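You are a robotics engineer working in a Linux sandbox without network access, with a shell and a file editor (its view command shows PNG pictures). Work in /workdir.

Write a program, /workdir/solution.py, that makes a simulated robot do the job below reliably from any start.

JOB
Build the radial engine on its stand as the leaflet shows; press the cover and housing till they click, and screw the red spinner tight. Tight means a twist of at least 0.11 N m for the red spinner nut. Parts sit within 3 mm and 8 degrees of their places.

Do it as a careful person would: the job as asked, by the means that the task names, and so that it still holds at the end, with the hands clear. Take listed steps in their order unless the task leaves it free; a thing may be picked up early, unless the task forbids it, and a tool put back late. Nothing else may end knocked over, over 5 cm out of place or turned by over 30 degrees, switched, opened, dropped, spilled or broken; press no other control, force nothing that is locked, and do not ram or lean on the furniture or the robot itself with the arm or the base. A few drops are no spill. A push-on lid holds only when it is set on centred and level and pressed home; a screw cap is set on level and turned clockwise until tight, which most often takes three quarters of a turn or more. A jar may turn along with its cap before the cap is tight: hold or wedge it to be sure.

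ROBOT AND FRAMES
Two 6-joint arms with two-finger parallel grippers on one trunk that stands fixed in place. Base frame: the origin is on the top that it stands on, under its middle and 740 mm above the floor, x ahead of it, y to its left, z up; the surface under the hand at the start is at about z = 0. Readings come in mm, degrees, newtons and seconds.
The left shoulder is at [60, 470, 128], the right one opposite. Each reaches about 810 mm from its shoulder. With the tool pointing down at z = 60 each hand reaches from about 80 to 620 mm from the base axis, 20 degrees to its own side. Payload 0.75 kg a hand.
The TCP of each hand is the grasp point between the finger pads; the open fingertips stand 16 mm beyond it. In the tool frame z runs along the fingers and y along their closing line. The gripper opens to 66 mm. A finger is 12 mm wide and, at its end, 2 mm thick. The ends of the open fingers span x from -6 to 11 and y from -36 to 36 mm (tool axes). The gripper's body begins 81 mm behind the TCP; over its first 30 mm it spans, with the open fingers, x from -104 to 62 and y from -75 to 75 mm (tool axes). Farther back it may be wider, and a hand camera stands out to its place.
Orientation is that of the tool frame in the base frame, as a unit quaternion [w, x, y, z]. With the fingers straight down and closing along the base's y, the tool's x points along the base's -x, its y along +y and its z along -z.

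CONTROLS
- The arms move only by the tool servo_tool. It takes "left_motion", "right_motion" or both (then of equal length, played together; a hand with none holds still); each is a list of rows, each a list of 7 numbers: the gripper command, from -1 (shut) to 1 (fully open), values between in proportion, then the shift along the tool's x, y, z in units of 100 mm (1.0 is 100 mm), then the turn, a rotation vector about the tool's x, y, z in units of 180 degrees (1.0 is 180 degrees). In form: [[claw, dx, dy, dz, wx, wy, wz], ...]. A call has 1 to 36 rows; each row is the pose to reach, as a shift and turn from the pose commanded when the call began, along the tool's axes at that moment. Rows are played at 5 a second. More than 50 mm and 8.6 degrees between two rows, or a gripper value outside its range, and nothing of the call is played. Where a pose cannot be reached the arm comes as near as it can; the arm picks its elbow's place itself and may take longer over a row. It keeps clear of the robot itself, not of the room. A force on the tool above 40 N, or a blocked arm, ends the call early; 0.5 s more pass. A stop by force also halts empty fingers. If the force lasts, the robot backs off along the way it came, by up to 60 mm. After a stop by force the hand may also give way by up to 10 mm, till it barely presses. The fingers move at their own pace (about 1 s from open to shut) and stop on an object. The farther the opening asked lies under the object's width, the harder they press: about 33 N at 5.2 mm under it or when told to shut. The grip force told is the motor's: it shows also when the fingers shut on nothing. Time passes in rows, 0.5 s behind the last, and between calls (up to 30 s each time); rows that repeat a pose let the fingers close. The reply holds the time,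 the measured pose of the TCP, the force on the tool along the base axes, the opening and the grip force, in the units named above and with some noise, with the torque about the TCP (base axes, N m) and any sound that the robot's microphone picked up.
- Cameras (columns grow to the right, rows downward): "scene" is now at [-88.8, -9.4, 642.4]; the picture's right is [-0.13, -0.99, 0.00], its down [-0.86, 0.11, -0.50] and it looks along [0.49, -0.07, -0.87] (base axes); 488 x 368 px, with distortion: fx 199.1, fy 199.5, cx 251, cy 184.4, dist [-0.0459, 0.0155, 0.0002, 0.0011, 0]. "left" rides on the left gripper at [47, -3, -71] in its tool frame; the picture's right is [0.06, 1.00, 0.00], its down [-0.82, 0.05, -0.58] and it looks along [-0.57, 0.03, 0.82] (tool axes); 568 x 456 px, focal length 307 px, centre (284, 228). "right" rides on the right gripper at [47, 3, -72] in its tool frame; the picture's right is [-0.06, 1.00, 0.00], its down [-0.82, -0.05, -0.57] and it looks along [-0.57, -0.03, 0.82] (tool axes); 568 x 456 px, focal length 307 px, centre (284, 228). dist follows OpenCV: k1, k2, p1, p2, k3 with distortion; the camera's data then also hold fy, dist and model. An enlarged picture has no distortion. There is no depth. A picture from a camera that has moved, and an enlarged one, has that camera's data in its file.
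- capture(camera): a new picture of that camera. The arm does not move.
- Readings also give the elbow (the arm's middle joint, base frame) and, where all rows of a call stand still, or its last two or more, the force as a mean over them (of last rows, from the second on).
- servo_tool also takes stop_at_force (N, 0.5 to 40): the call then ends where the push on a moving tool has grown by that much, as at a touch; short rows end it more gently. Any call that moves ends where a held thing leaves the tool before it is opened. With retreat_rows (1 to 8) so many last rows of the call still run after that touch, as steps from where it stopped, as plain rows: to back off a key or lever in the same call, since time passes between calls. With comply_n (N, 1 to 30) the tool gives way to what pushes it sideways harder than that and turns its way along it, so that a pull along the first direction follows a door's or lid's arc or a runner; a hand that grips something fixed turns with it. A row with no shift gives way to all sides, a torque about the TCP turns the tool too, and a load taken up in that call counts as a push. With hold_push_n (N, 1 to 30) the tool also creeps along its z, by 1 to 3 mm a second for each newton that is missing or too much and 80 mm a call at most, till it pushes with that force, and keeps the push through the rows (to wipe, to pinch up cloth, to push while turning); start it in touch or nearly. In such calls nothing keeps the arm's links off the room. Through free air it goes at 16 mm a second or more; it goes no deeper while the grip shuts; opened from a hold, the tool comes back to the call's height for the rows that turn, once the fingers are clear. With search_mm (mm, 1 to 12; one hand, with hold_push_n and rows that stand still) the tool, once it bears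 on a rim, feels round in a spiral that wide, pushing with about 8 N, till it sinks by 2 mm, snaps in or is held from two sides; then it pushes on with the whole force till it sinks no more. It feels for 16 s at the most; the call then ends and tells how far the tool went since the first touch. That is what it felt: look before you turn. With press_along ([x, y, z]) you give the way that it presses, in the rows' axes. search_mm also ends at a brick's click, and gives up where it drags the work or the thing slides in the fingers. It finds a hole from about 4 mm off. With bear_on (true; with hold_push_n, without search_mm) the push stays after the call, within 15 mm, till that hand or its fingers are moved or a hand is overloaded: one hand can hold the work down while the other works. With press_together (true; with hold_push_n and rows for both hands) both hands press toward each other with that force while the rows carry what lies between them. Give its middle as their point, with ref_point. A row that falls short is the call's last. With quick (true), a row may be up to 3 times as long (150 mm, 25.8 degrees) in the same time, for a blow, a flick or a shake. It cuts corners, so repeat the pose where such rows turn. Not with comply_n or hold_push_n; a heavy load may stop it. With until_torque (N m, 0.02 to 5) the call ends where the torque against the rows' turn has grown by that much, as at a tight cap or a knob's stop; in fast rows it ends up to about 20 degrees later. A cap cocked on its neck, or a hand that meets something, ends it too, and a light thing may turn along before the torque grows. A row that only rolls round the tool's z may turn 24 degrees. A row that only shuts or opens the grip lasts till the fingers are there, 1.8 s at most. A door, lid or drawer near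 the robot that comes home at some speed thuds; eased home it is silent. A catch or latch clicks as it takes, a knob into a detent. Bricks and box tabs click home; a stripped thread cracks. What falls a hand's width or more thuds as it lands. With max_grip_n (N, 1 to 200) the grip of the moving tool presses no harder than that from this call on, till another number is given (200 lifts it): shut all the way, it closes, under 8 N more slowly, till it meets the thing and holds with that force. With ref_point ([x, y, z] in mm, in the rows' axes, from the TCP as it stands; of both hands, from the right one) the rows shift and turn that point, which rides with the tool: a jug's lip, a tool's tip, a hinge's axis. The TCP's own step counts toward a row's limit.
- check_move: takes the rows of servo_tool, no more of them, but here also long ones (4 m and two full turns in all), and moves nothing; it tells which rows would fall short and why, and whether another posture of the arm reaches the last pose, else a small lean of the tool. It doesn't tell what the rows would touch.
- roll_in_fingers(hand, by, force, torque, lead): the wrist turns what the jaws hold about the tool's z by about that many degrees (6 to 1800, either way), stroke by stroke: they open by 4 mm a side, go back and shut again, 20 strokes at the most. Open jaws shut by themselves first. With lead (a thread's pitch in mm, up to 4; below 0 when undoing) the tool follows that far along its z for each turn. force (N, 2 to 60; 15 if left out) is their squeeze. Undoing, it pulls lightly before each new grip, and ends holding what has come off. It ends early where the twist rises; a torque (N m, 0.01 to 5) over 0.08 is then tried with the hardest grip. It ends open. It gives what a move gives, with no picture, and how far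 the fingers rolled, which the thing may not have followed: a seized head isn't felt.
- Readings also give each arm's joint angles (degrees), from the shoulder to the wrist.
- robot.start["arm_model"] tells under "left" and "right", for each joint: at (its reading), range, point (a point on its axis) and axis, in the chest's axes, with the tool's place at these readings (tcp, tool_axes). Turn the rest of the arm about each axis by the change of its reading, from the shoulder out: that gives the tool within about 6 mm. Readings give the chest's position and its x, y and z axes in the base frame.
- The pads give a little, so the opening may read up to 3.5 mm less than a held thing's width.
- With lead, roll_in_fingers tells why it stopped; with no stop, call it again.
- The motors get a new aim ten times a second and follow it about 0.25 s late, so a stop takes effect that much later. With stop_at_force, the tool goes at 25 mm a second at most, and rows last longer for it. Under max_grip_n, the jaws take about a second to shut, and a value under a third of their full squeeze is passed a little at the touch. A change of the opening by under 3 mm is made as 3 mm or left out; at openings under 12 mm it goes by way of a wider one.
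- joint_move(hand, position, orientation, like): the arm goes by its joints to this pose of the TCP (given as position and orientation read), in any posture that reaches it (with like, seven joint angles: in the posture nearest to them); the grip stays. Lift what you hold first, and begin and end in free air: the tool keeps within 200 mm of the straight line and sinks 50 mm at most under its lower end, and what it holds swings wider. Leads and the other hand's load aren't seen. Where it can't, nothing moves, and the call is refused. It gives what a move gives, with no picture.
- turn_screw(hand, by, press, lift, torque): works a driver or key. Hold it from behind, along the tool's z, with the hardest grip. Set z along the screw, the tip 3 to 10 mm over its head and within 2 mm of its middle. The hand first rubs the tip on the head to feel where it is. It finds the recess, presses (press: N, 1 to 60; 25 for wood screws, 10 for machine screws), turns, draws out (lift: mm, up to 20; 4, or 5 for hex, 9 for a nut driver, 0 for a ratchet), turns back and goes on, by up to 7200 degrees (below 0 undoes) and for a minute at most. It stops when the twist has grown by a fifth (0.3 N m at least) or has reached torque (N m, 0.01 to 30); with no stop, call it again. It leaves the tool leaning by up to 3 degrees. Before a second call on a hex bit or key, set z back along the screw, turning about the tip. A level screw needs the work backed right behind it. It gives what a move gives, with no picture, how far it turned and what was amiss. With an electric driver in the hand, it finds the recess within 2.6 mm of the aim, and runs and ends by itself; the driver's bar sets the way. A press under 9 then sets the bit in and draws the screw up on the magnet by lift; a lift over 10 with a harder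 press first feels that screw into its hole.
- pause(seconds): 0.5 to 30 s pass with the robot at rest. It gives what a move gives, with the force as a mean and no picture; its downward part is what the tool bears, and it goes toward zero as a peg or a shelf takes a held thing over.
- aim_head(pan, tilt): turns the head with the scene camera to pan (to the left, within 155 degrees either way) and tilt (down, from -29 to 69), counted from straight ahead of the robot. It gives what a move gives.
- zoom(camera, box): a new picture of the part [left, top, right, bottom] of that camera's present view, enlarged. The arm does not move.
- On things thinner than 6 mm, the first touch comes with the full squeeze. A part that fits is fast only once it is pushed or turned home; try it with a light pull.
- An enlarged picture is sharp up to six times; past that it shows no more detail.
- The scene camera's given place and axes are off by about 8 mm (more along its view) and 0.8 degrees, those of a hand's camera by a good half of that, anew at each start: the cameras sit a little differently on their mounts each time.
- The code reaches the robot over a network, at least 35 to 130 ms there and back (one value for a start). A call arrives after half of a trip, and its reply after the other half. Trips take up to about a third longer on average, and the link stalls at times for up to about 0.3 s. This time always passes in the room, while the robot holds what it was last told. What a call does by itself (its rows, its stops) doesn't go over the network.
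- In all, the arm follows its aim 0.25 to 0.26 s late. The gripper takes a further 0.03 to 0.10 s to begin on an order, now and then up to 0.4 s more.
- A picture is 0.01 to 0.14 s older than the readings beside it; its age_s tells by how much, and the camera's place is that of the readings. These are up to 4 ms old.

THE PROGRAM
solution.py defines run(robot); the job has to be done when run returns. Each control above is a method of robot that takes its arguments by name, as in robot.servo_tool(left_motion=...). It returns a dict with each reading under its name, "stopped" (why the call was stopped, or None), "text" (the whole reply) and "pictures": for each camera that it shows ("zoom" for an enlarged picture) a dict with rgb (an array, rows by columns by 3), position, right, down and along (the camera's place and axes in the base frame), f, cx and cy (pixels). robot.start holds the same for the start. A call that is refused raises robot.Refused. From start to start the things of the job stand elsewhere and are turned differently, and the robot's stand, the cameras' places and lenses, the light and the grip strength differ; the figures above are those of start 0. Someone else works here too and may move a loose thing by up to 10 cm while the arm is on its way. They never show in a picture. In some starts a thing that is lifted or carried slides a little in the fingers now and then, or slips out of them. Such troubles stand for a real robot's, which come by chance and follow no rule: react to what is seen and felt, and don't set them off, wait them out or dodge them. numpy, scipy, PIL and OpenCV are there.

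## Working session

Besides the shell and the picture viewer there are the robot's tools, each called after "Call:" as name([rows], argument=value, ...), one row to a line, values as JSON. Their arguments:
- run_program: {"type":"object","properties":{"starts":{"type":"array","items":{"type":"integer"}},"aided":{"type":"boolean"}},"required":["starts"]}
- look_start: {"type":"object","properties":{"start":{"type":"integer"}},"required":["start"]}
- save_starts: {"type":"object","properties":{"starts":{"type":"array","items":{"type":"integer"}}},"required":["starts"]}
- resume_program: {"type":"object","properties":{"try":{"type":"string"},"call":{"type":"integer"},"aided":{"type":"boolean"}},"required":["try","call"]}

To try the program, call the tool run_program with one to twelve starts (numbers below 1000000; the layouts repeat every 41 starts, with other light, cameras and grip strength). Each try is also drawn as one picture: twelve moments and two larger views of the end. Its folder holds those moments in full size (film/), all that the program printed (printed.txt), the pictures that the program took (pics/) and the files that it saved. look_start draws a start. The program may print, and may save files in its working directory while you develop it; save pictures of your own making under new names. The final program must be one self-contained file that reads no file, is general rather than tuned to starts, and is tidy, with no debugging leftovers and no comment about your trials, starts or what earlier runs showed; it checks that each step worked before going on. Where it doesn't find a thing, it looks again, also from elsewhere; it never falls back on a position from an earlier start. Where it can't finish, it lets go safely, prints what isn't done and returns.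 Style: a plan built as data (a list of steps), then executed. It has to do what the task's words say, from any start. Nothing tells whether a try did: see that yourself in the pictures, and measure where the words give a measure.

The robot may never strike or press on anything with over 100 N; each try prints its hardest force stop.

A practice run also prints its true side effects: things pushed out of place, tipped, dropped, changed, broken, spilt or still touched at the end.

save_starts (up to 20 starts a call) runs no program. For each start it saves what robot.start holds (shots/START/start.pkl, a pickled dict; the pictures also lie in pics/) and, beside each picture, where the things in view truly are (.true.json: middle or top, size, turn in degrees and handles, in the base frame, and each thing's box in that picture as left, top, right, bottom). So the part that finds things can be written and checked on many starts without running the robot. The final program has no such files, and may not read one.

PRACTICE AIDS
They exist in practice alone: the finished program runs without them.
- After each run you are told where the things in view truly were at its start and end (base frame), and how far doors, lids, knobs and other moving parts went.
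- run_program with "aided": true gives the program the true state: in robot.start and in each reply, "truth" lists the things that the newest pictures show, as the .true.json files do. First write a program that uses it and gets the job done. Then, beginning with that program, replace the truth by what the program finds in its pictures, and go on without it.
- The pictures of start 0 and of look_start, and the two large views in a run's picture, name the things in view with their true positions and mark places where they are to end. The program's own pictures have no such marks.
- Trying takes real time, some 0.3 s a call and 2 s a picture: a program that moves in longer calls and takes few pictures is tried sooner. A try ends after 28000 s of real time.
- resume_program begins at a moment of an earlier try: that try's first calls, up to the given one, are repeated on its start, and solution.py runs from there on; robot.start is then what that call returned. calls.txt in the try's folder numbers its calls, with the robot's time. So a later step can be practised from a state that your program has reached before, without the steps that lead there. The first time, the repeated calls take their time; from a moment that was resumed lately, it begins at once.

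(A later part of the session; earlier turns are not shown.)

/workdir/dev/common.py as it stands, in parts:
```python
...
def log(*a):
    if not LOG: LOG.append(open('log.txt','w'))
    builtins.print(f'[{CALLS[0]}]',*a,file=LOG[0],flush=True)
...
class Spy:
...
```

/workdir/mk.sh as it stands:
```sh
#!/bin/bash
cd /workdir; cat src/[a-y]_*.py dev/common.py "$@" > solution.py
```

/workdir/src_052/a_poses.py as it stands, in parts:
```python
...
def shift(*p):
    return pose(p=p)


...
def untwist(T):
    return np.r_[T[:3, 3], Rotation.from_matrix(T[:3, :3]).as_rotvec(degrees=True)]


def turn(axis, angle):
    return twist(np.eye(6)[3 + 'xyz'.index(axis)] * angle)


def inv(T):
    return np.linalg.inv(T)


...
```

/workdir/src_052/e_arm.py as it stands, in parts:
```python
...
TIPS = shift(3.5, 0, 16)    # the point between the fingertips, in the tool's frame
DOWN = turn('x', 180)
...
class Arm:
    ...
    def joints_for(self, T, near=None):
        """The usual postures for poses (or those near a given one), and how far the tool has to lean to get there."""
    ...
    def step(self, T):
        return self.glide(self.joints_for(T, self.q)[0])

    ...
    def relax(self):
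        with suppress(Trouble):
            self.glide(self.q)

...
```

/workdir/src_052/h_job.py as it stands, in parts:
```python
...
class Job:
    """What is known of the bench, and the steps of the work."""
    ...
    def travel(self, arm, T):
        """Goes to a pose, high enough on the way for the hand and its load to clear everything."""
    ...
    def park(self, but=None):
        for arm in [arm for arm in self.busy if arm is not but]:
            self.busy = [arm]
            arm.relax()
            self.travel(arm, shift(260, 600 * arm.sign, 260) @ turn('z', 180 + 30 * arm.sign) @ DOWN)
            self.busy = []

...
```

View /workdir/runs/053_start35/film.png

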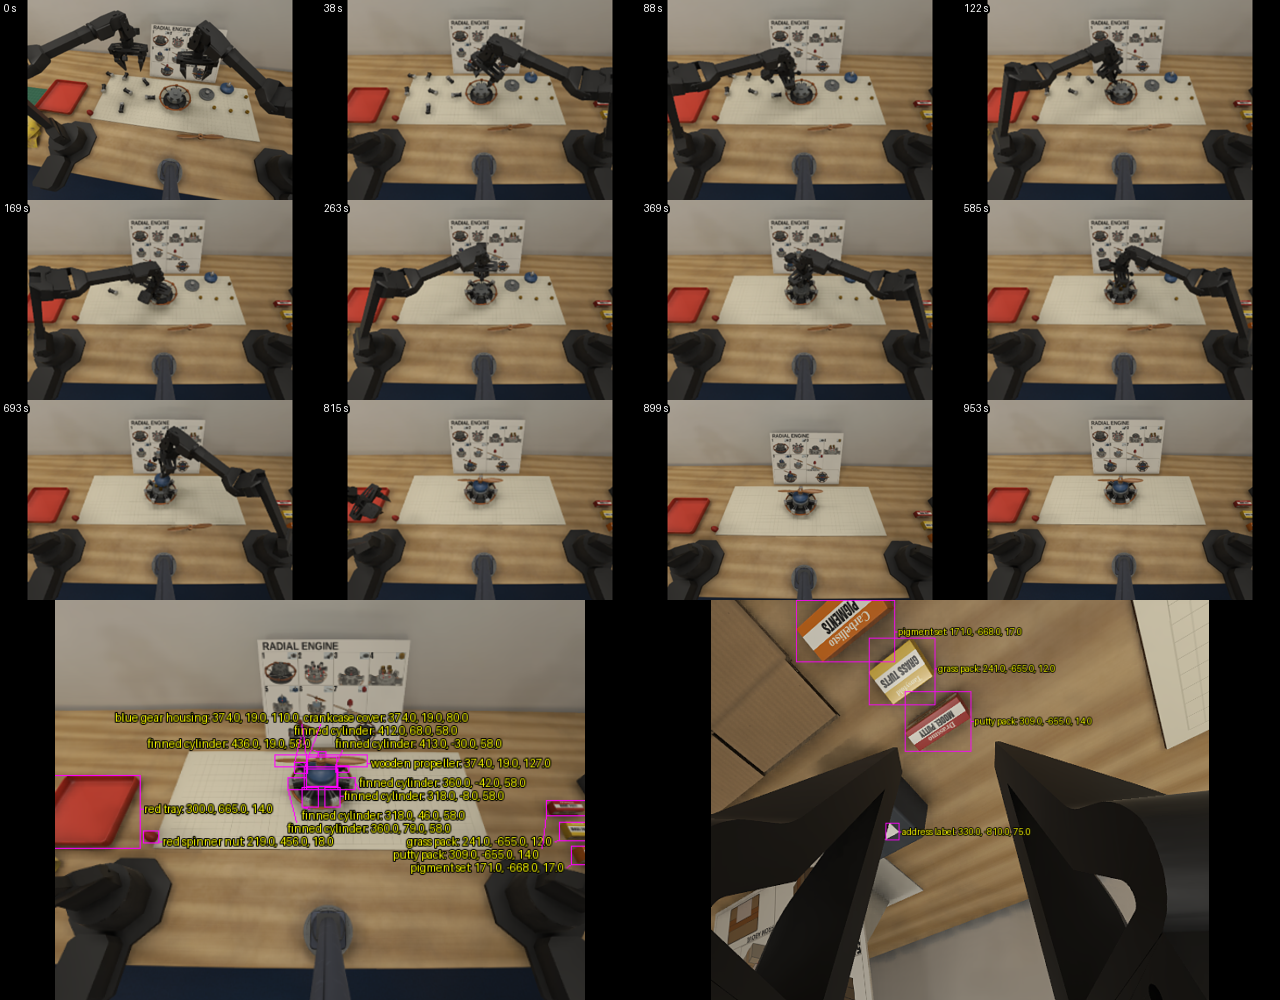

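View /workdir/runs/053_start33/film.png

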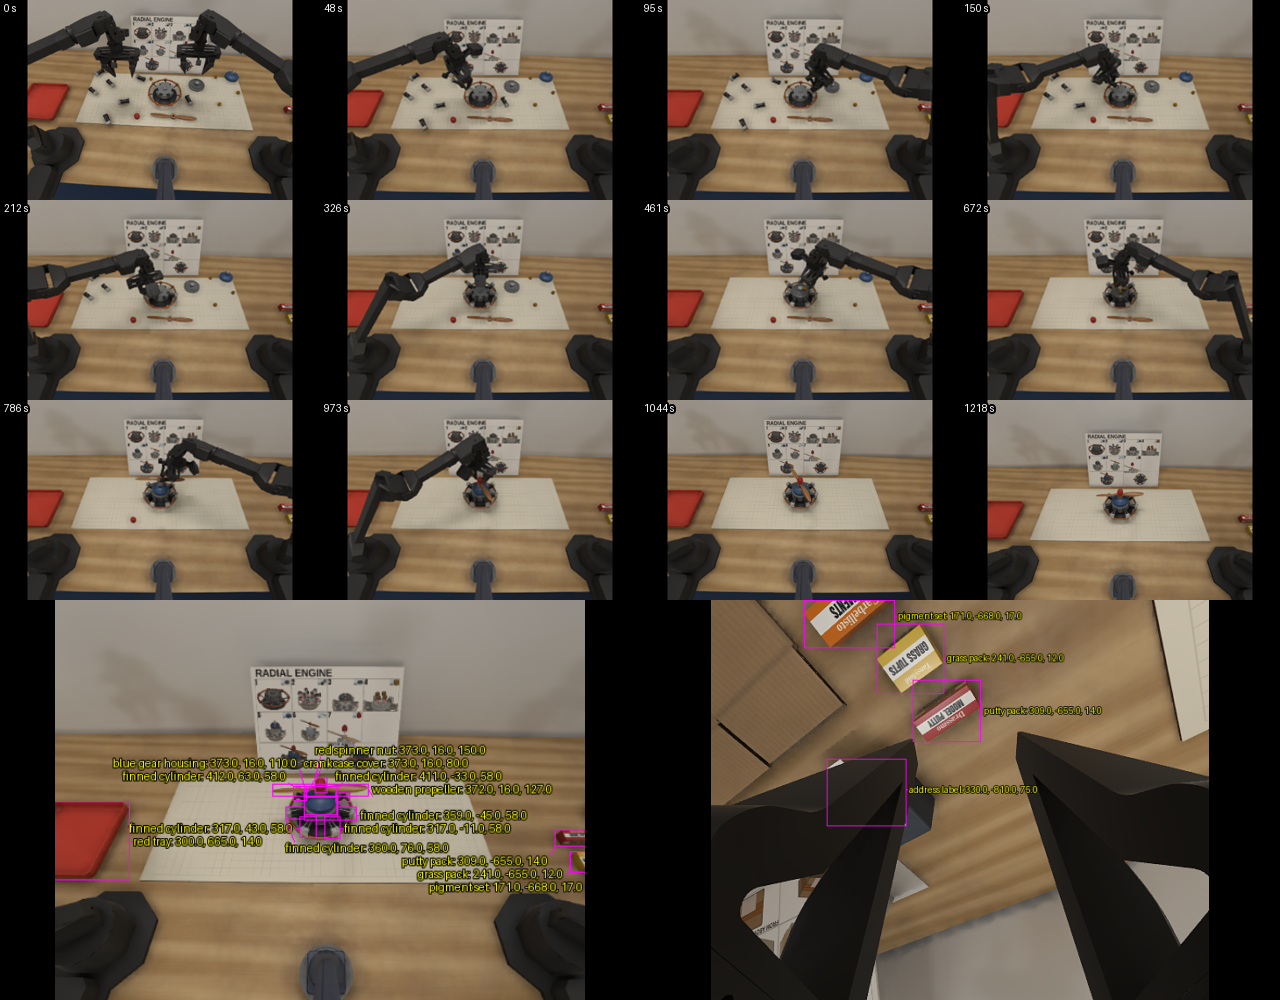

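```bash
cd /workdir && sed -n '715,850p' runs/053_start33/calls.txt | awk '{printf "%s %s; ", $1, $4}'; echo; ls runs/053_start33/pics/*.png | tail -90 | sed 's/.*\///' | tr '\n' ' '; cat dev/mont.py; echo;  sed -n '622,775p' runs/053_start35/calls.txt | awk '{printf "%s %s; ", $1, $4}'; ls runs/053_start35/pics/*_left.png | tail -12 | sed 's/.*\///' | tr '\n' ' '
```

```text
715 joint_move; 716 servo_tool; 717 capture; 718 zoom; 719 servo_tool; 720 servo_tool; 721 servo_tool; 722 servo_tool; 723 joint_move; 724 joint_move; 725 joint_move; 726 joint_move; 727 servo_tool; 728 servo_tool; 729 joint_move; 730 servo_tool; 731 capture; 732 zoom; 733 servo_tool; 734 servo_tool; 735 servo_tool; 736 servo_tool; 737 joint_move; 738 joint_move; 739 servo_tool; 740 servo_tool; 741 joint_move; 742 servo_tool; 743 capture; 744 zoom; 745 joint_move; 746 servo_tool; 747 joint_move; 748 joint_move; 749 joint_move; 750 servo_tool; 751 aim_head; 752 capture; 753 zoom; 754 zoom; 755 zoom; 756 zoom; 757 zoom; 758 zoom; 759 zoom; 760 zoom; 761 servo_tool; 762 capture; 763 joint_move; 764 joint_move; 765 joint_move; 766 capture; 767 zoom; 768 joint_move; 769 servo_tool; 770 joint_move; 771 joint_move; 772 joint_move; 773 servo_tool; 774 aim_head; 775 capture; 776 zoom; 777 zoom; 778 zoom; 779 zoom; 780 zoom; 781 zoom; 782 zoom; 783 zoom; 784 servo_tool; 785 capture; 786 joint_move; 787 joint_move; 788 joint_move; 789 capture; 790 zoom; 791 joint_move; 792 servo_tool; 793 joint_move; 794 joint_move; 795 joint_move; 796 servo_tool; 797 aim_head; 798 capture; 799 zoom; 800 zoom; 801 zoom; 802 zoom; 803 zoom; 804 zoom; 805 zoom; 806 zoom; 807 servo_tool; 808 capture; 809 joint_move; 810 joint_move; 811 joint_move; 812 capture; 813 zoom; 814 joint_move; 815 servo_tool; 816 joint_move; 817 joint_move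; 818 joint_move; 819 servo_tool; 820 aim_head; 821 capture; 822 zoom; 823 zoom; 824 zoom; 825 zoom; 826 zoom; 827 zoom; 828 zoom; 829 zoom; 830 servo_tool; 831 capture; 832 joint_move; 833 joint_move; 834 joint_move; 835 capture; 836 zoom; 837 servo_tool; 838 servo_tool; 839 servo_tool; 840 servo_tool; 841 joint_move; 842 joint_move; 843 joint_move; 844 joint_move; 845 servo_tool; 846 servo_tool; 847 joint_move; 848 servo_tool; 849 capture; 850 zoom; 
634_right.png 635_zoom.png 644_right.png 645_zoom.png 651_right.png 652_zoom.png 657_right.png 658_zoom.png 660_right.png 661_zoom.png 666_right.png 667_zoom.png 671_left.png 672_zoom.png 682_left.png 683_zoom.png 695_left.png 696_zoom.png 700_left.png 701_zoom.png 707_left.png 708_zoom.png 711_left.png 721_left.png 722_zoom.png 742_left.png 743_zoom.png 758_left.png 759_zoom.png 771_left.png 772_zoom.png 785_left.png 786_zoom.png 797_left.png 798_zoom.png 807_scene.png 808_zoom.png 809_zoom.png 810_zoom.png 811_zoom.png 812_zoom.png 813_zoom.png 814_zoom.png 815_zoom.png 817_left.png 821_left.png 822_zoom.png 830_scene.png 831_zoom.png 832_zoom.png 833_zoom.png 834_zoom.png 835_zoom.png 836_zoom.png 837_zoom.png 838_zoom.png 840_left.png 844_left.png 845_zoom.png 853_scene.png 854_zoom.png 855_zoom.png 856_zoom.png 857_zoom.png 858_zoom.png 859_zoom.png 860_zoom.png 861_zoom.png 863_left.png 867_left.png 868_zoom.png 876_scene.png 877_zoom.png 878_zoom.png 879_zoom.png 880_zoom.png 881_zoom.png 882_zoom.png 883_zoom.png 884_zoom.png 886_left.png 890_left.png 891_zoom.png 904_left.png 905_zoom.png 939_left.png 941_left.png 954_left.png 959_right.png 970_right.png import sys
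from PIL import Image, ImageDraw
def mont(files, cols, out='m.png', scale=1, rot=0):
    ims=[Image.open(f).convert('RGB') for f in files]
    if rot: ims=[i.rotate(rot) for i in ims]
    w=int(max(i.width for i in ims)*scale); h=int(max(i.height for i in ims)*scale)
    W=Image.new('RGB',(w*cols,h*((len(ims)+cols-1)//cols)))
    for k,(i,f) in enumerate(zip(ims,files)):
        i=i.resize((int(i.width*scale),int(i.height*scale)),Image.LANCZOS)
        ImageDraw.Draw(i).text((3,3),f.split('/')[-1],fill=(255,0,255))
        W.paste(i,((k%cols)*w,(k//cols)*h))
    W.save(out)
if __name__=='__main__':
    mont(sys.argv[4:],int(sys.argv[2]),sys.argv[1],float(sys.argv[3]))

622 joint_move; 623 servo_tool; 624 servo_tool; 625 capture; 626 zoom; 627 servo_tool; 628 capture; 629 zoom; 630 joint_move; 631 joint_move; 632 joint_move; 633 joint_move; 634 servo_tool; 635 joint_move; 636 joint_move; 637 joint_move; 638 servo_tool; 639 aim_head; 640 capture; 641 zoom; 642 zoom; 643 zoom; 644 zoom; 645 zoom; 646 zoom; 647 zoom; 648 zoom; 649 servo_tool; 650 capture; 651 zoom; 652 servo_tool; 653 capture; 654 zoom; 655 joint_move; 656 joint_move; 657 servo_tool; 658 joint_move; 659 joint_move; 660 joint_move; 661 servo_tool; 662 aim_head; 663 capture; 664 zoom; 665 zoom; 666 zoom; 667 zoom; 668 zoom; 669 zoom; 670 zoom; 671 zoom; 672 servo_tool; 673 capture; 674 zoom; 675 servo_tool; 676 capture; 677 zoom; 678 joint_move; 679 joint_move; 680 joint_move; 681 joint_move; 682 servo_tool; 683 joint_move; 684 joint_move; 685 joint_move; 686 servo_tool; 687 aim_head; 688 capture; 689 zoom; 690 zoom; 691 zoom; 692 zoom; 693 zoom; 694 zoom; 695 zoom; 696 zoom; 697 servo_tool; 698 capture; 699 zoom; 700 servo_tool; 701 capture; 702 zoom; 703 joint_move; 704 joint_move; 705 joint_move; 706 joint_move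; 707 servo_tool; 708 joint_move; 709 joint_move; 710 joint_move; 711 servo_tool; 712 aim_head; 713 capture; 714 zoom; 715 zoom; 716 zoom; 717 zoom; 718 zoom; 719 zoom; 720 zoom; 721 zoom; 722 servo_tool; 723 capture; 724 zoom; 725 servo_tool; 726 capture; 727 zoom; 728 joint_move; 729 joint_move; 730 servo_tool; 731 joint_move; 732 joint_move; 733 joint_move; 734 servo_tool; 735 aim_head; 736 capture; 737 zoom; 738 zoom; 739 zoom; 740 zoom; 741 zoom; 742 zoom; 743 zoom; 744 zoom; 745 servo_tool; 746 capture; 747 zoom; 748 servo_tool; 749 capture; 750 zoom; 751 joint_move; 752 joint_move; 753 servo_tool; 754 joint_move; 755 joint_move; 756 joint_move; 757 servo_tool; 758 aim_head; 759 capture; 760 zoom; 761 zoom; 762 zoom; 763 zoom; 764 zoom; 765 zoom; 766 zoom; 767 zoom; 677_left.png 680_left.png 704_left.png 707_left.png 728_left.png 731_left.png 754_left.png 757_left.png 780_left.png 783_left.png 804_left.png 807_left.png 
```

```bash
cd /workdir && rm -f m.png; P=runs/053_start33/pics; Q=runs/053_start35/pics; python3 dev/mont.py m.png 3 0.8 $P/785_left.png $P/797_left.png $P/798_zoom.png $P/817_left.png $P/821_left.png $P/822_zoom.png $Q/677_left.png $Q/680_left.png $Q/681_zoom.png
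```

```text
(no output)
```

View /workdir/m.png

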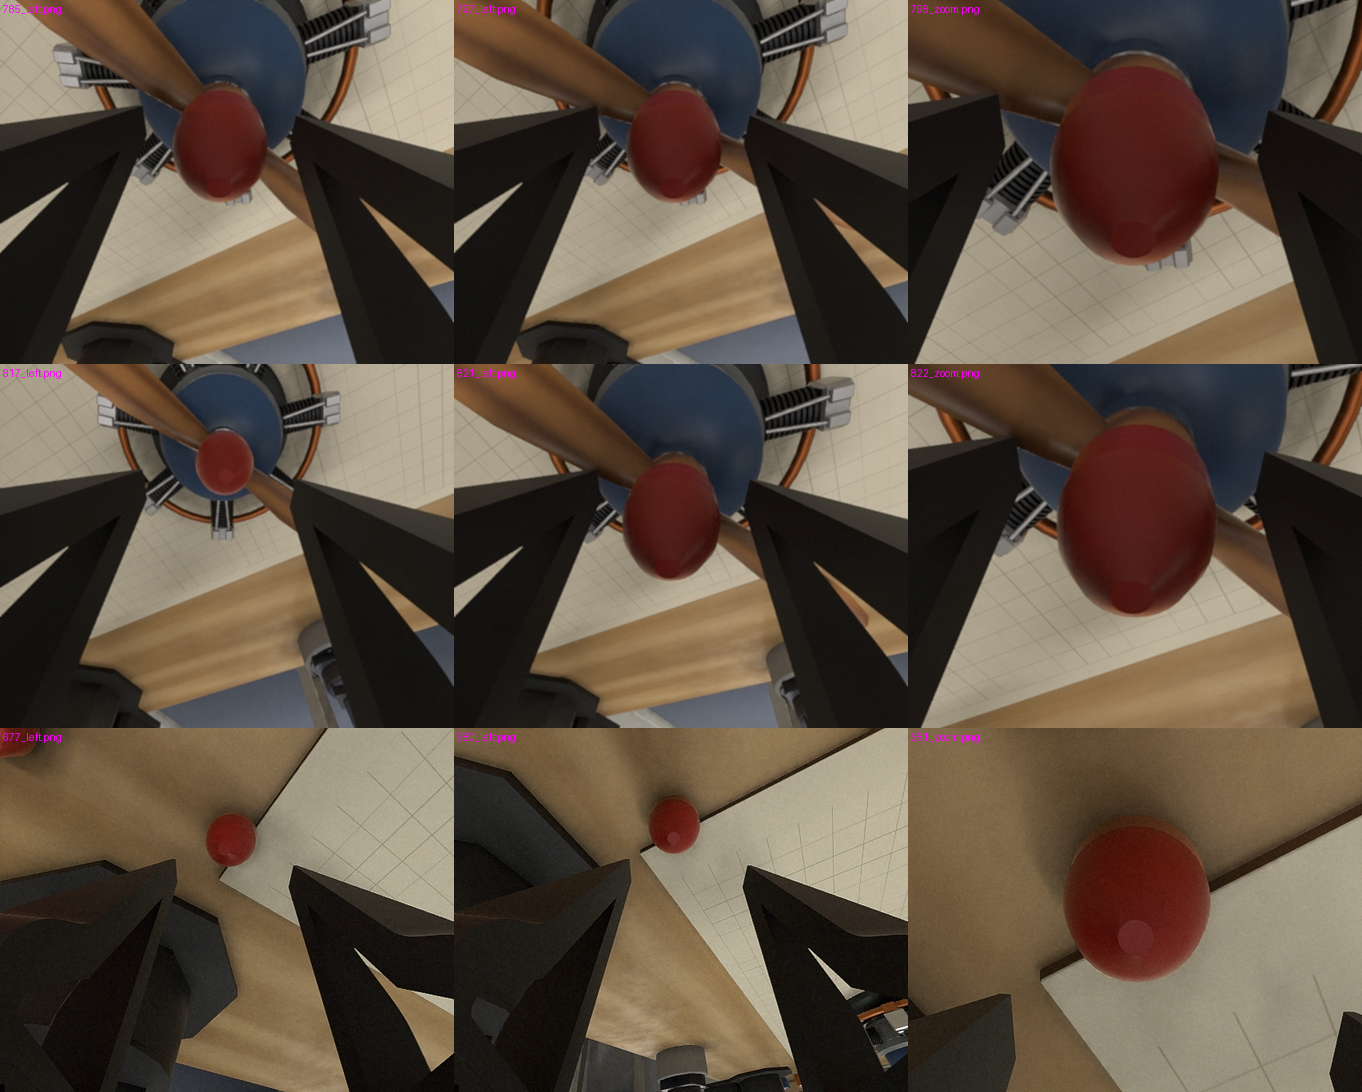

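```bash
cd /workdir && cat > dev/x_base.py <<'EOF'
def run(robot):
    robot=Spy(robot); job=Job(robot); arm=job.arms[0]; arm.opening=46
    job.park()
    def goal(r,z,h,tx=0,ty=0): return shift(60+r,475,z)@turn('x',tx)@turn('y',ty)@turn('z',h)@DOWN
    out=[]
    for h in (30,60,90,120,150,180,210,240,270,300,330):
        try: job.travel(arm,goal(215,110,h))
        except Trouble as e: log(h,e); continue
        for r in (200,180,170,160,150,140,130,120,105):
            for z in (60,30,5):
                T=goal(r,z,h)@inv(TIPS)
                rep=robot.r.check_move(left_motion=[np.r_[arm.opening/33-1,untwist(inv(arm.aim)@T)/np.repeat([100,180],3)].tolist()])
                log('CHECK',h,r,z,arm.joints_for(goal(r,z,h))[0].round(),rep['text'][:330].replace('\n',' | '))
        for r in (200,180,170,160,150,140,130,120,105):
            try: arm.step(goal(r,60,h)); log('MOVE',h,r,'ok')
            except (robot.Refused,Trouble) as e: log('MOVE',h,r,e); break
        arm.relax(); arm.step(goal(215,110,h))
EOF
./mk.sh dev/x_base.py
```

```text
(no output)
```

Call:
run_program(starts=[34], aided=true)

```text
start 34: the program ran to its end; ended at 131 s after 408 calls; force stops 0; side effects: none; picture: runs/054_start34/film.png
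truly, at the start (base frame, mm): finned cylinder middle [349.0, 269.0, 18.0], turned 127.0 degrees; finned cylinder middle [401.0, 403.0, 18.0], turned 87.0 degrees; finned cylinder middle [487.0, 222.0, 18.0], turned 118.0 degrees; finned cylinder middle [330.0, 462.0, 16.0], turned -128.0 degrees; finned cylinder middle [504.0, 376.0, 17.0], turned -177.0 degrees; finned cylinder middle [344.0, 157.0, 18.0], turned -47.0 degrees; finned cylinder middle [268.0, 358.0, 18.0], turned -36.0 degrees; planet gear middle [411.0, -102.0, 12.0], turned -105.0 degrees; planet gear middle [333.0, -354.0, 12.0], turned -5.0 degrees; planet gear middle [327.0, -424.0, 9.0], turned -124.0 degrees; planet gear middle [518.0, -285.0, 12.0], turned -77.0 degrees; wooden propeller middle [266.0, -201.0, 12.0], turned 110.0 degrees; crankcase cover middle [445.0, -190.0, 18.0], turned -90.0 degrees; blue gear housing middle [470.0, -381.0, 37.0], turned -148.0 degrees; red spinner nut middle [199.0, 14.0, 21.0], turned -169.0 degrees; engine stand middle [372.0, 15.0, 40.0], turned -90.0 degrees
truly, at the end (base frame, mm): finned cylinder middle [349.0, 269.0, 18.0], turned 127.0 degrees; finned cylinder middle [401.0, 403.0, 18.0], turned 87.0 degrees; finned cylinder middle [487.0, 222.0, 18.0], turned 118.0 degrees; finned cylinder middle [330.0, 462.0, 16.0], turned -128.0 degrees; finned cylinder middle [504.0, 376.0, 17.0], turned -177.0 degrees; finned cylinder middle [344.0, 157.0, 18.0], turned -47.0 degrees; finned cylinder middle [268.0, 358.0, 18.0], turned -36.0 degrees; planet gear middle [411.0, -102.0, 12.0], turned -105.0 degrees; planet gear middle [333.0, -354.0, 12.0], turned -5.0 degrees; planet gear middle [327.0, -424.0, 9.0], turned -124.0 degrees; planet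 gear middle [518.0, -285.0, 12.0], turned -77.0 degrees; wooden propeller middle [266.0, -201.0, 12.0], turned 110.0 degrees; crankcase cover middle [445.0, -190.0, 18.0], turned -90.0 degrees; blue gear housing middle [470.0, -381.0, 37.0], turned -148.0 degrees; red spinner nut middle [199.0, 14.0, 21.0], turned -169.0 degrees; red tray middle [300.0, 665.0, 14.0], turned -90.0 degrees
```

```bash
cd /workdir && cp final_053.py solution.py; d=$(ls -d runs/054_*); grep MOVE $d/log.txt | cut -c1-100 | awk '{printf "%s/%s:%s  ", $3,$4,$5}'; echo; grep "CHECK 60 " $d/log.txt | cut -c1-380
```

```text
30/200:ok  30/180:ok  30/170:ok  30/160:ok  30/150:ok  30/140:ok  30/130:it  60/200:ok  60/180:ok  60/170:ok  60/160:ok  60/150:ok  60/140:it  90/200:ok  90/180:ok  90/170:ok  90/160:ok  90/150:ok  90/140:it  120/200:ok  120/180:ok  120/170:ok  120/160:ok  120/150:ok  120/140:ok  120/130:it  150/200:ok  150/180:ok  150/170:ok  150/160:ok  150/150:ok  150/140:ok  150/130:it  180/200:ok  180/180:ok  180/170:ok  180/160:ok  180/150:ok  180/140:ok  180/130:ok  180/120:ok  180/105:it  210/200:ok  210/180:ok  210/170:ok  210/160:ok  210/150:ok  210/140:ok  210/130:it  240/200:ok  240/180:ok  240/170:ok  240/160:ok  240/150:ok  240/140:it  270/200:ok  270/180:ok  270/170:ok  270/160:ok  270/150:ok  270/140:it  300/200:ok  300/180:ok  300/170:ok  300/160:ok  300/150:ok  300/140:it  330/200:ok  330/180:ok  330/170:ok  330/160:ok  330/150:ok  330/140:ok  330/130:it  
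[15] CHECK 60 200 60 [  -1.  -23.  143.   -0.   59. -121.] every row is in reach
[15] CHECK 60 200 30 [  -1.  -18.  147.   -0.   52. -121.] every row is in reach
[15] CHECK 60 200 5 [  -1.  -14.  149.   -0.   45. -121.] every row is in reach
[15] CHECK 60 180 60 [  -1.  -27.  146.   -0.   61. -121.] every row is in reach
[15] CHECK 60 180 30 [  -1.  -23.  150.   -0.   53. -121.] every row is in reach
[15] CHECK 60 180 5 [  -1.  -18.  153.   -0.   45. -121.] every row is in reach
[15] CHECK 60 170 60 [  -1.  -29.  148.   -0.   62. -121.] every row is in reach
[15] CHECK 60 170 30 [  -1.  -25.  152.   -0.   53. -121.] every row is in reach
[15] CHECK 60 170 5 [  -1.  -20.  154.   -0.   46. -121.] every row is in reach
[15] CHECK 60 160 60 [  -1.  -32.  149.   -0.   62. -121.] every row is in reach
[15] CHECK 60 160 30 [  -1.  -27.  153.   -0.   54. -121.] left hand would fall short: row 1 (row 1: the arm would meet the robot's body; short by 4.0 mm and 0.0 degrees; no clear posture reaches the last pose from here; it does with the tool turned by [8.0, 13.0, 0.0] degrees about the base axes)
[15] CHECK 60 160 5 [  -1.  -22.  156.   -0.   46. -121.] left hand would fall short: row 1 (row 1: the arm would meet the robot's body; short by 13.0 mm and 0.0 degrees; no clear posture reaches the last pose from here; it does with the tool turned by [8.0, 13.0, 0.0] degrees about the base axes)
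[15] CHECK 60 150 60 [  -1.  -34.  151.   -0.   64. -121.] every row is in reach
[15] CHECK 60 150 30 [  -1.  -30.  155.   -0.   55. -121.] left hand would fall short: row 1 (row 1: the arm would meet the robot's body; short by 15.0 mm and 0.0 degrees; no clear posture reaches the last pose from here; it does with the tool turned by [8.0, 13.0, 0.0] degrees about the base axes)
[15] CHECK 60 150 5 [  -1.  -25.  158.   -0.   47. -121.] left hand would fall short: row 1 (row 1: the arm would meet the robot's body; short by 27.0 mm and 0.0 degrees; no clear posture reaches the last pose from here; it does with the tool turned by [15.0, 26.0, 0.0] degrees about the base axes)
[15] CHECK 60 140 60 [  -1.  -37.  152.   -0.   65. -121.] left hand would fall short: row 1 (row 1: the arm would meet the robot's body; short by 7.0 mm and 0.0 degrees; no clear posture reaches the last pose from here)
[15] CHECK 60 140 30 [  -1.  -32.  156.   -0.   56. -121.] left hand would fall short: row 1 (row 1: the arm would meet the robot's body; short by 22.0 mm and 0.0 degrees; no clear posture reaches the last pose from here)
[15] CHECK 60 140 5 [  -1.  -27.  159.   -0.   48. -121.] left hand would fall short: row 1 (row 1: the arm would meet the robot's body; short by 38.0 mm and 0.0 degrees; no clear posture reaches the last pose from here; it does with the tool turned by [15.0, 26.0, 0.0] degrees about the base axes)
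[15] CHECK 60 130 60 [  -1.  -40.  154.   -0.   66. -121.] left hand would fall short: row 1 (row 1: the arm would meet the robot's body; short by 15.0 mm and 0.0 degrees; no clear posture reaches the last pose from here)
[15] CHECK 60 130 30 [  -1.  -35.  158.   -0.   57. -121.] left hand would fall short: row 1 (row 1: the arm would meet the robot's body; short by 31.0 mm and 0.0 degrees; no clear posture reaches the last pose from here)
[15] CHECK 60 130 5 [  -1.  -30.  161.   -0.   49. -121.] left hand would fall short: row 1 (row 1: the arm would meet the robot's body; short by 46.0 mm and 0.0 degrees; no clear posture reaches the last pose from here)
[15] CHECK 60 120 60 [  -1.  -43.  155.   -0.   68. -121.] left hand would fall short: row 1 (row 1: the arm would meet the robot's body; short by 24.0 mm and 0.0 degrees; no clear posture reaches the last pose from here)
[15] CHECK 60 120 30 [  -1.  -38.  159.   -0.   59. -121.] left hand would fall short: row 1 (row 1: the arm would meet the robot's body; short by 40.0 mm and 0.0 degrees; no clear posture reaches the last pose from here)
[15] CHECK 60 120 5 [  -1.  -33.  163.   -0.   50. -121.] left hand would fall short: row 1 (row 1: the arm would meet the robot's body; short by 54.0 mm and 0.0 degrees; no clear posture reaches the last pose from here)
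[15] CHECK 60 105 60 [  -1.  -47.  157.   -0.   71. -121.] left hand would fall short: row 1 (row 1: the arm would meet the robot's body; short by 38.0 mm and 0.0 degrees; no clear posture reaches the last pose from here)
[15] CHECK 60 105 30 [  -1.  -43.  161.   -0.   62. -121.] left hand would fall short: row 1 (row 1: the arm would meet the robot's body; short by 54.0 mm and 0.0 degrees; no clear posture reaches the last pose from here)
[15] CHECK 60 105 5 [  -1.  -38.  165.   -0.   53. -121.] left hand would fall short: row 1 (row 1: the arm would meet the robot's body; short by 67.0 mm and 0.0 degrees; no clear posture reaches the last pose from here)
```

```bash
cd /workdir && md5sum solution.py final_053.py && cat src/[a-y]_*.py | md5sum && wc -l src/*.py && ls dev runs | head -120
```

```text
249c0f1abf149c27de30ec2be1d6a861  solution.py
249c0f1abf149c27de30ec2be1d6a861  final_053.py
249c0f1abf149c27de30ec2be1d6a861  -
   97 src/a_poses.py
   95 src/b_shapes.py
   70 src/c_models.py
  212 src/d_match.py
  227 src/e_arm.py
  128 src/f_parts.py
   85 src/g_survey.py
  608 src/h_job.py
   44 src/y_plan.py
 1566 total
dev:
aid.py
an5.py
an5b.py
an5c.py
an5d.py
an5e.py
an8.py
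an8b.py
an8c.py
an9.py
b1.py
b2.py
b2s.py
b3.py
b3s.py
base.py
bench.py
bundle.py
cal003.py
cams003.pkl
common.py
cyl.pkl
cyl.py
cyl2.pkl
d1.py
d2.py
d3.py
d4.py
e1.py
e2.py
e3.py
e4.py
e5.py
ed.py
fit2.py
fit3.py
fit_cyl.py
fit_cyl2.py
fit_fing.py
fit_more.py
fit_rest.py
fit_stand.py
fix_true.py
geo.py
gridcal.py
held.py
ik_test.py
lib.py
locs.pkl
locs.py
locs2.py
locs3.py
mates.pkl
mates.py
mates2.py
mates3.py
mates4.py
mates5.py
mates_r.pkl
mont.py
old_e_arm.py
pops.py
r1.py
r2.py
reach.py
reach2.py
room.py
seats.pkl
seats.py
slides.py
src_v1
stand.pkl
stop0.py
stop1.py
sumlog.py
t1.py
t2.py
t3.py
t4.py
t5.py
t_mount.py
tight.py
turns.py
unused.py
v1.py
v2.py
vis.py
x1.py
x10.py
x11.py
x12.py
x2.py
x3.py
x4.py
x5.py
x6.py
x7.py
x8.py
x9.py
x_base.py
x_fall.py
x_hunt.py
x_lift.py
x_ramp.py
x_res.py
x_yaw.py

runs:
002_start0
003_start0
004_start0
004_start1
005_start10
006_start4
006_start5
007_start4
008_start4
009_start4
010_start4
```

```bash
cd /workdir && cat src/a_poses.py src/e_arm.py
```

```text
"""Builds the radial engine.

Lengths are in mm and angles in degrees; a pose is a 4 x 4 matrix. Parts are found with the scene camera,
and then located closely by fitting wire models to the edges in the hand cameras' pictures. Each arm first
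calibrates itself on its fingertips and on the stand, and homes in on a place by repeating the same stroke.
"""
import re
from collections import Counter
from contextlib import contextmanager, suppress
from dataclasses import dataclass
from itertools import cycle, islice, product

import cv2
import numpy as np
from scipy.optimize import least_squares, linear_sum_assignment
from scipy.spatial import cKDTree
from scipy.spatial.transform import Rotation


class Trouble(Exception):
    """A step did not work out."""


# ---------------------------------------------------------------- poses

def unit(v):
    return v / np.maximum(np.linalg.norm(v, axis=-1, keepdims=True), 1e-9)


def pose(R=None, p=(0, 0, 0)):
    T = np.eye(4)
    if R is not None:
        T[:3, :3] = R
    T[:3, 3] = p
    return T


def shift(*p):
    return pose(p=p)


def up(height):
    return shift(0, 0, height)


def twist(x):
    """The pose of three shifts and a rotation vector."""
    return pose(cv2.Rodrigues(np.radians(np.array(x[3:], float)))[0], x[:3])


def untwist(T):
    return np.r_[T[:3, 3], Rotation.from_matrix(T[:3, :3]).as_rotvec(degrees=True)]


def turn(axis, angle):
    return twist(np.eye(6)[3 + 'xyz'.index(axis)] * angle)


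def inv(T):
    return np.linalg.inv(T)


def apply(T, points):
    return np.asarray(points, float) @ T[:3, :3].T + T[:3, 3]


def squared_up(axes):
    """The rotation whose columns are nearest to three axes."""
    u, _, vt = np.linalg.svd(np.array(axes, float).T)
    return u @ vt


def heading(T):
    return np.degrees(np.arctan2(T[..., 1, 0] - T[..., 0, 1], T[..., 0, 0] + T[..., 1, 1]))


def lean(T):
    return np.degrees(np.arccos(np.clip(T[..., 2, 2], -1, 1)))


def levelled(T, z):
    """The upright pose with the same place and heading, at a height."""
    return shift(*T[:2, 3], z) @ turn('z', heading(T))


def apart(A, B):
    return np.linalg.norm(A[:3, 3] - B[:3, 3])


def first(items):
    return items[0]


def pairs(items):
    return zip(items[:-1], items[1:])


# ---------------------------------------------------------------- the arms

TIPS = shift(3.5, 0, 16)    # the point between the fingertips, in the tool's frame
DOWN = turn('x', 180)
JOINTS = [0, 1, 3, 4, 5, 6]    # those of the seven readings that belong to a joint
SAG = np.array([0, -.7, -.2, 0, 0, 0])    # what a command adds to a posture against the arm's weight
SHOULDER = np.eye(6)[1]
RUN_UP = np.array([.9, -2.4, -1.4, .9, 1.3, 1])    # how far from its end a stroke begins


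def reading(reply, side):
    w, x, y, z = reply[side + '_orientation']
    return pose(Rotation.from_quat([x, y, z, w]).as_matrix(), reply[side + '_position'])


def enlarge(robot, camera, whole, point, radius):
    """An enlarged picture round a point that is given in the camera's frame."""
    half = whole.size / whole.size[1] * np.clip(radius * whole.f / point[2], whole.size[1] / 12, whole.size[1] / 2.2)
    centre = np.clip(whole.project(point), half + .1, whole.size - half - .1)
    return Picture(robot.zoom(camera=camera, box=np.r_[centre - half, centre + half].tolist())['pictures']['zoom'])


class Arm:
    """One arm. Its poses are those of the fingertips; q holds the joint angles as the motors read them."""

    def __init__(self, robot, side):
        self.robot, self.side, self.sign = robot, side, 1 if side == 'left' else -1
        model, chest = robot.start['arm_model'][side], np.array(robot.start['chest position'])
        self.zero = np.array(model['at'])[JOINTS]
        self.low, self.high = np.array(model['range'])[JOINTS].T
        self.points = np.array(model['point'])[JOINTS] + chest
        self.axes = unit(np.array(model['axis'])[JOINTS])
        self.hinges = np.zeros((6, 4, 4))
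        self.hinges[:, :3, :3] = np.cross(np.eye(3), self.axes[:, None])
        self.hinges[:, :3, 3] = np.cross(self.points, self.axes)
        self.tool = pose(squared_up(model['tool_axes']), model['tcp'] + chest)
        self.bias, self.base, self.sightings = np.zeros(6), np.zeros(3), []
        self.spin = np.sign(self.axes[5] @ self.tool[:3, 2])
        self.heard, self.load = Counter(), None
        self.read(robot.start)
        self.mount = inv(reading(robot.start, side) @ TIPS) @ Picture(robot.start['pictures'][side]).camera
        self.rough_mount = self.mount
        self.opening, self.trim = 66., SAG.copy()
        self.aim = self.forward(self.q + SAG)

    def forward(self, q, jacobian=False):
        angles = np.radians(q - self.zero)[..., None, None]
        turns = np.eye(4) + np.sin(angles) * self.hinges + (1 - np.cos(angles)) * (self.hinges @ self.hinges)
        links = [np.eye(4)]
        for k in range(6):
            links.append(links[-1] @ turns[..., k, :, :])
        T = links[-1] @ self.tool
        if not jacobian:
            return T
        links = np.stack(links[1:], -3)[..., :3, :]
        axes = (links[..., :3] @ self.axes[..., None])[..., 0]
        points = (links[..., :3] @ self.points[..., None])[..., 0] + links[..., 3]
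        return T, np.concatenate([np.cross(axes, T[..., None, :3, 3] - points), axes], -1)

    def inverse(self, T, q, low=-np.inf, high=np.inf, lever=200):
        """Joint angles near q for poses of the tool, and by how much they miss them; turns count on a lever."""
        for _ in range(20):
            now, J = self.forward(q, True)
            J[..., 3:] *= lever
            turning = np.cross(now[..., :3, :3], T[..., :3, :3], axis=-2).sum(-1) / 2
            miss = np.concatenate([(T - now)[..., :3, 3], lever * turning], -1)
            for share in (.99, 0, 0):    # joints that press on their limits are held, the worst one first
                step = np.degrees(np.linalg.solve(J @ J.swapaxes(-1, -2) + 20 * np.eye(6), J @ miss[..., None]))[..., 0]
                outward = np.maximum((q >= high) * step - (q <= low) * step, 0)
                J = J * (outward <= share * outward.max(-1, keepdims=True))[..., None]
            last, q = q, np.clip(q + step * 25 / np.maximum(np.abs(step).max(-1, keepdims=True), 25), low, high)
            if np.abs(q - last).max() < .002:
                break
        return q, np.linalg.norm(miss, axis=-1)

    def tips(self, q=None):
        return shift(*self.base) @ self.forward((self.q if q is None else q) + self.bias) @ TIPS

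    def camera(self):
        return self.tips() @ self.mount

    def joints_for(self, T, near=None):
        """The usual postures for poses (or those near a given one), and how far the tool has to lean to get there."""
        T = shift(*-self.base) @ T @ inv(TIPS)
        if near is None:
            x, y = np.moveaxis(T[..., :2, 3] - 200 * T[..., :2, 2] - self.points[0, :2], -1, 0)
            near = np.zeros(x.shape + (6,)) + [0, 10, 80, 0, 90, 0]
            near[..., 0] = np.degrees(np.arctan2(y, x)) * self.axes[0, 2]
            near[..., 5] = heading(inv(self.forward(near)) @ T) * self.spin
            near = near - self.bias
        low = np.maximum(self.low + 3, [-180, -180, 20, -180, 12, -180])
        limits = low + self.bias, self.high - 3 + self.bias
        q = self.inverse(T, near + self.bias, *limits)[0]
        q, miss = self.inverse(T, q, *limits, lever=30)
        return q - self.bias, 2 * miss

    def strain(self, T):
        """How awkward poses are for this arm: about 0 for easy ones, 50 or more for those out of reach."""
        q, miss = self.joints_for(T)
        room = np.minimum(q - self.low, self.high - q).min(-1)
        lacks = [(50 - q[..., 2]) / 12, (40 - q[..., 4]) / 12, (np.abs(q[..., 3]) - 25) / 25, (16 - room) / 4]
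        return (np.maximum(lacks, 0) ** 2).sum(0) + (miss / 1.2) ** 2

    def viewpoint(self, point, distance, way=0, slant=0):
        """A pose from which the camera sees a point, slanted as far as the arm needs to reach it."""
        x, y = point[:2] - self.points[0, :2]
        sight = apply(self.mount, unit(np.array([0, -.25, 1])) * distance)
        poses = np.array([shift(*point) @ turn('z', np.degrees(np.arctan2(y, x))) @ turn('y', -slant - more)
                          @ turn('z', 180 + way) @ DOWN @ shift(*-sight) for more in range(0, 40, 4)])
        return poses[np.argmin(self.strain(poses) + .3 * np.arange(len(poses)))]

    def read(self, reply):
        self.q = self.inverse(reading(reply, self.side), np.array(reply[self.side + '_joint angles'])[JOINTS])[0]
        self.width = reply[self.side + '_grip_width']
        self.torque = reply[self.side + '_moment'][2]
        self.reply = reply
        self.heard.update(re.findall(r'\w+', ' '.join(re.findall('heard:(.*)', reply.get('text') or ''))))

    def send(self, aims, **options):
        """Plays commanded poses of the tool; tells whether all of them were played."""
        for k in range(0, len(aims), 36):
            rows = np.array([np.r_[self.opening / 33 - 1, untwist(inv(self.aim) @ aim) / np.repeat([100, 180], 3)]
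                             for aim in aims[k:k + 36]])
            self.read(self.robot.servo_tool(**{self.side + '_motion': rows.tolist()}, **options))
            self.aim = aims[k:k + 36][-1]
            if self.reply['stopped'] or 'out of reach' in self.reply['text']:
                self.aim = self.forward(self.q)
                return False
        return True

    def wish(self):
        """The posture that the arm was last told to take."""
        return self.inverse(self.aim, self.q)[0] - self.trim

    def follow(self, postures, pace=36.):
        """Goes through postures at an even pace."""
        path = np.array([self.wish(), *postures]) + self.trim
        path = np.concatenate([np.linspace(a, b, 8, endpoint=False) for a, b in pairs(path)] + [path[-1:]])
        steps = np.array([untwist(inv(a) @ b) for a, b in pairs(self.forward(path))])
        rows = np.maximum(np.linalg.norm(steps[:, :3], axis=1) / pace, np.linalg.norm(steps[:, 3:], axis=1) / 7.5)
        rows = np.r_[0, np.cumsum(rows + 1e-6)]
        at = np.linspace(0, rows[-1], int(rows[-1]) + 2)[1:]
        return self.send(self.forward(np.transpose([np.interp(at, rows, joint) for joint in path.T])))

    def glide(self, q):
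        """A smooth move to a posture nearby; gives what is still missing."""
        self.aim = self.forward(q + self.trim)
        x, y, z, w = Rotation.from_matrix(self.aim[:3, :3]).as_quat()
        self.read(self.robot.joint_move(hand=self.side, position=self.aim[:3, 3].tolist(), orientation=[w, x, y, z],
                                        like=np.insert(q, 2, 0).tolist()))
        if self.reply['stopped']:
            self.aim = self.forward(self.q)
            raise Trouble(f'the {self.side} arm was stopped')
        return q - self.q

    def step(self, T):
        return self.glide(self.joints_for(T, self.q)[0])

    def stroke(self, q):
        """Comes down on a posture so that every joint runs through its friction, always the same way."""
        self.glide(q + RUN_UP)
        return self.glide(q)

    def swung(self, q, z):
        """The posture in which the shoulder alone has brought the fingertips to a height."""
        for _ in range(2):
            here, below = self.tips(np.array([q, q + SHOULDER]))[:, 2, 3]
            q = q + SHOULDER * (z - here) / (below - here)
        return q

    def sink(self, depth):
        """Goes on down by the shoulder alone, so that the other joints stay put in their friction."""
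        self.glide(self.swung(self.wish(), self.tips(self.wish())[2, 3] - depth))

    def rise(self, height):
        """Goes up by the shoulder alone, by at least about this height."""
        self.glide(self.swung(self.wish(), self.tips()[2, 3] + height) - 2 * SHOULDER)

    def relax(self):
        with suppress(Trouble):
            self.glide(self.q)

    def roll(self, angle, pace, **options):
        """Turns the wrist clockwise, as seen from above; tells whether it got all the way."""
        angles = np.linspace(0, angle, int(abs(angle) / pace) + 2)[1:]
        return self.send([self.aim @ turn('z', a) for a in angles], **options)

    def room_to_roll(self, way=1):
        return way * (160 - way * self.spin * self.q[5])

    def push(self, force):
        self.send([self.aim] * 9, hold_push_n=force, press_along=(-self.tips()[2, :3]).tolist())

    def grip(self, opening, **options):
        self.opening = min(opening, 66)
        return self.send([self.aim] * 3, **options)

    def look(self, *spots):
        """A whole picture, and an enlarged one for each spot (a point and a radius round it)."""
        pictures = [Picture(self.robot.capture(camera=self.side)['pictures'][self.side])]
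        for point, radius in spots:
            pictures.append(enlarge(self.robot, self.side, pictures[0], apply(inv(self.camera()), point), radius))
        return pictures

    def own_fingers(self):
        return fingers(self.width).at(inv(self.mount))

    def holding(self, kind=None):
        return abs(self.width + 1.5 - (kind or self.load.kind).width) < 3.5

    def carried(self):
        """The pose of the part in the fingers."""
        return self.tips() @ self.load.pose

    def calibrate(self, seen, stand):
        """Takes one more sighting of the stand and works out by how much the readings are off."""
        self.sightings.append((self.q, seen))

        def misfit(x):
            self.bias, self.base, self.mount = x[:6], x[6:9], twist(x[9:]) @ self.rough_mount
            misses = [untwist(inv(stand) @ self.tips(q) @ self.mount @ T) for q, T in self.sightings]
            return np.r_[(misses / np.repeat([.4, .12], 3)).ravel(),
                         x / [2, 1.5, 1.5, 3, 3, 3, 10, 10, 3, .3, .2, .4, .4, .4, .4]]
        start = np.r_[self.bias, self.base, untwist(self.mount @ inv(self.rough_mount))]
        misfit(start + least_squares(lambda change: misfit(start + change), np.zeros(15), loss='soft_l1').x)
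```

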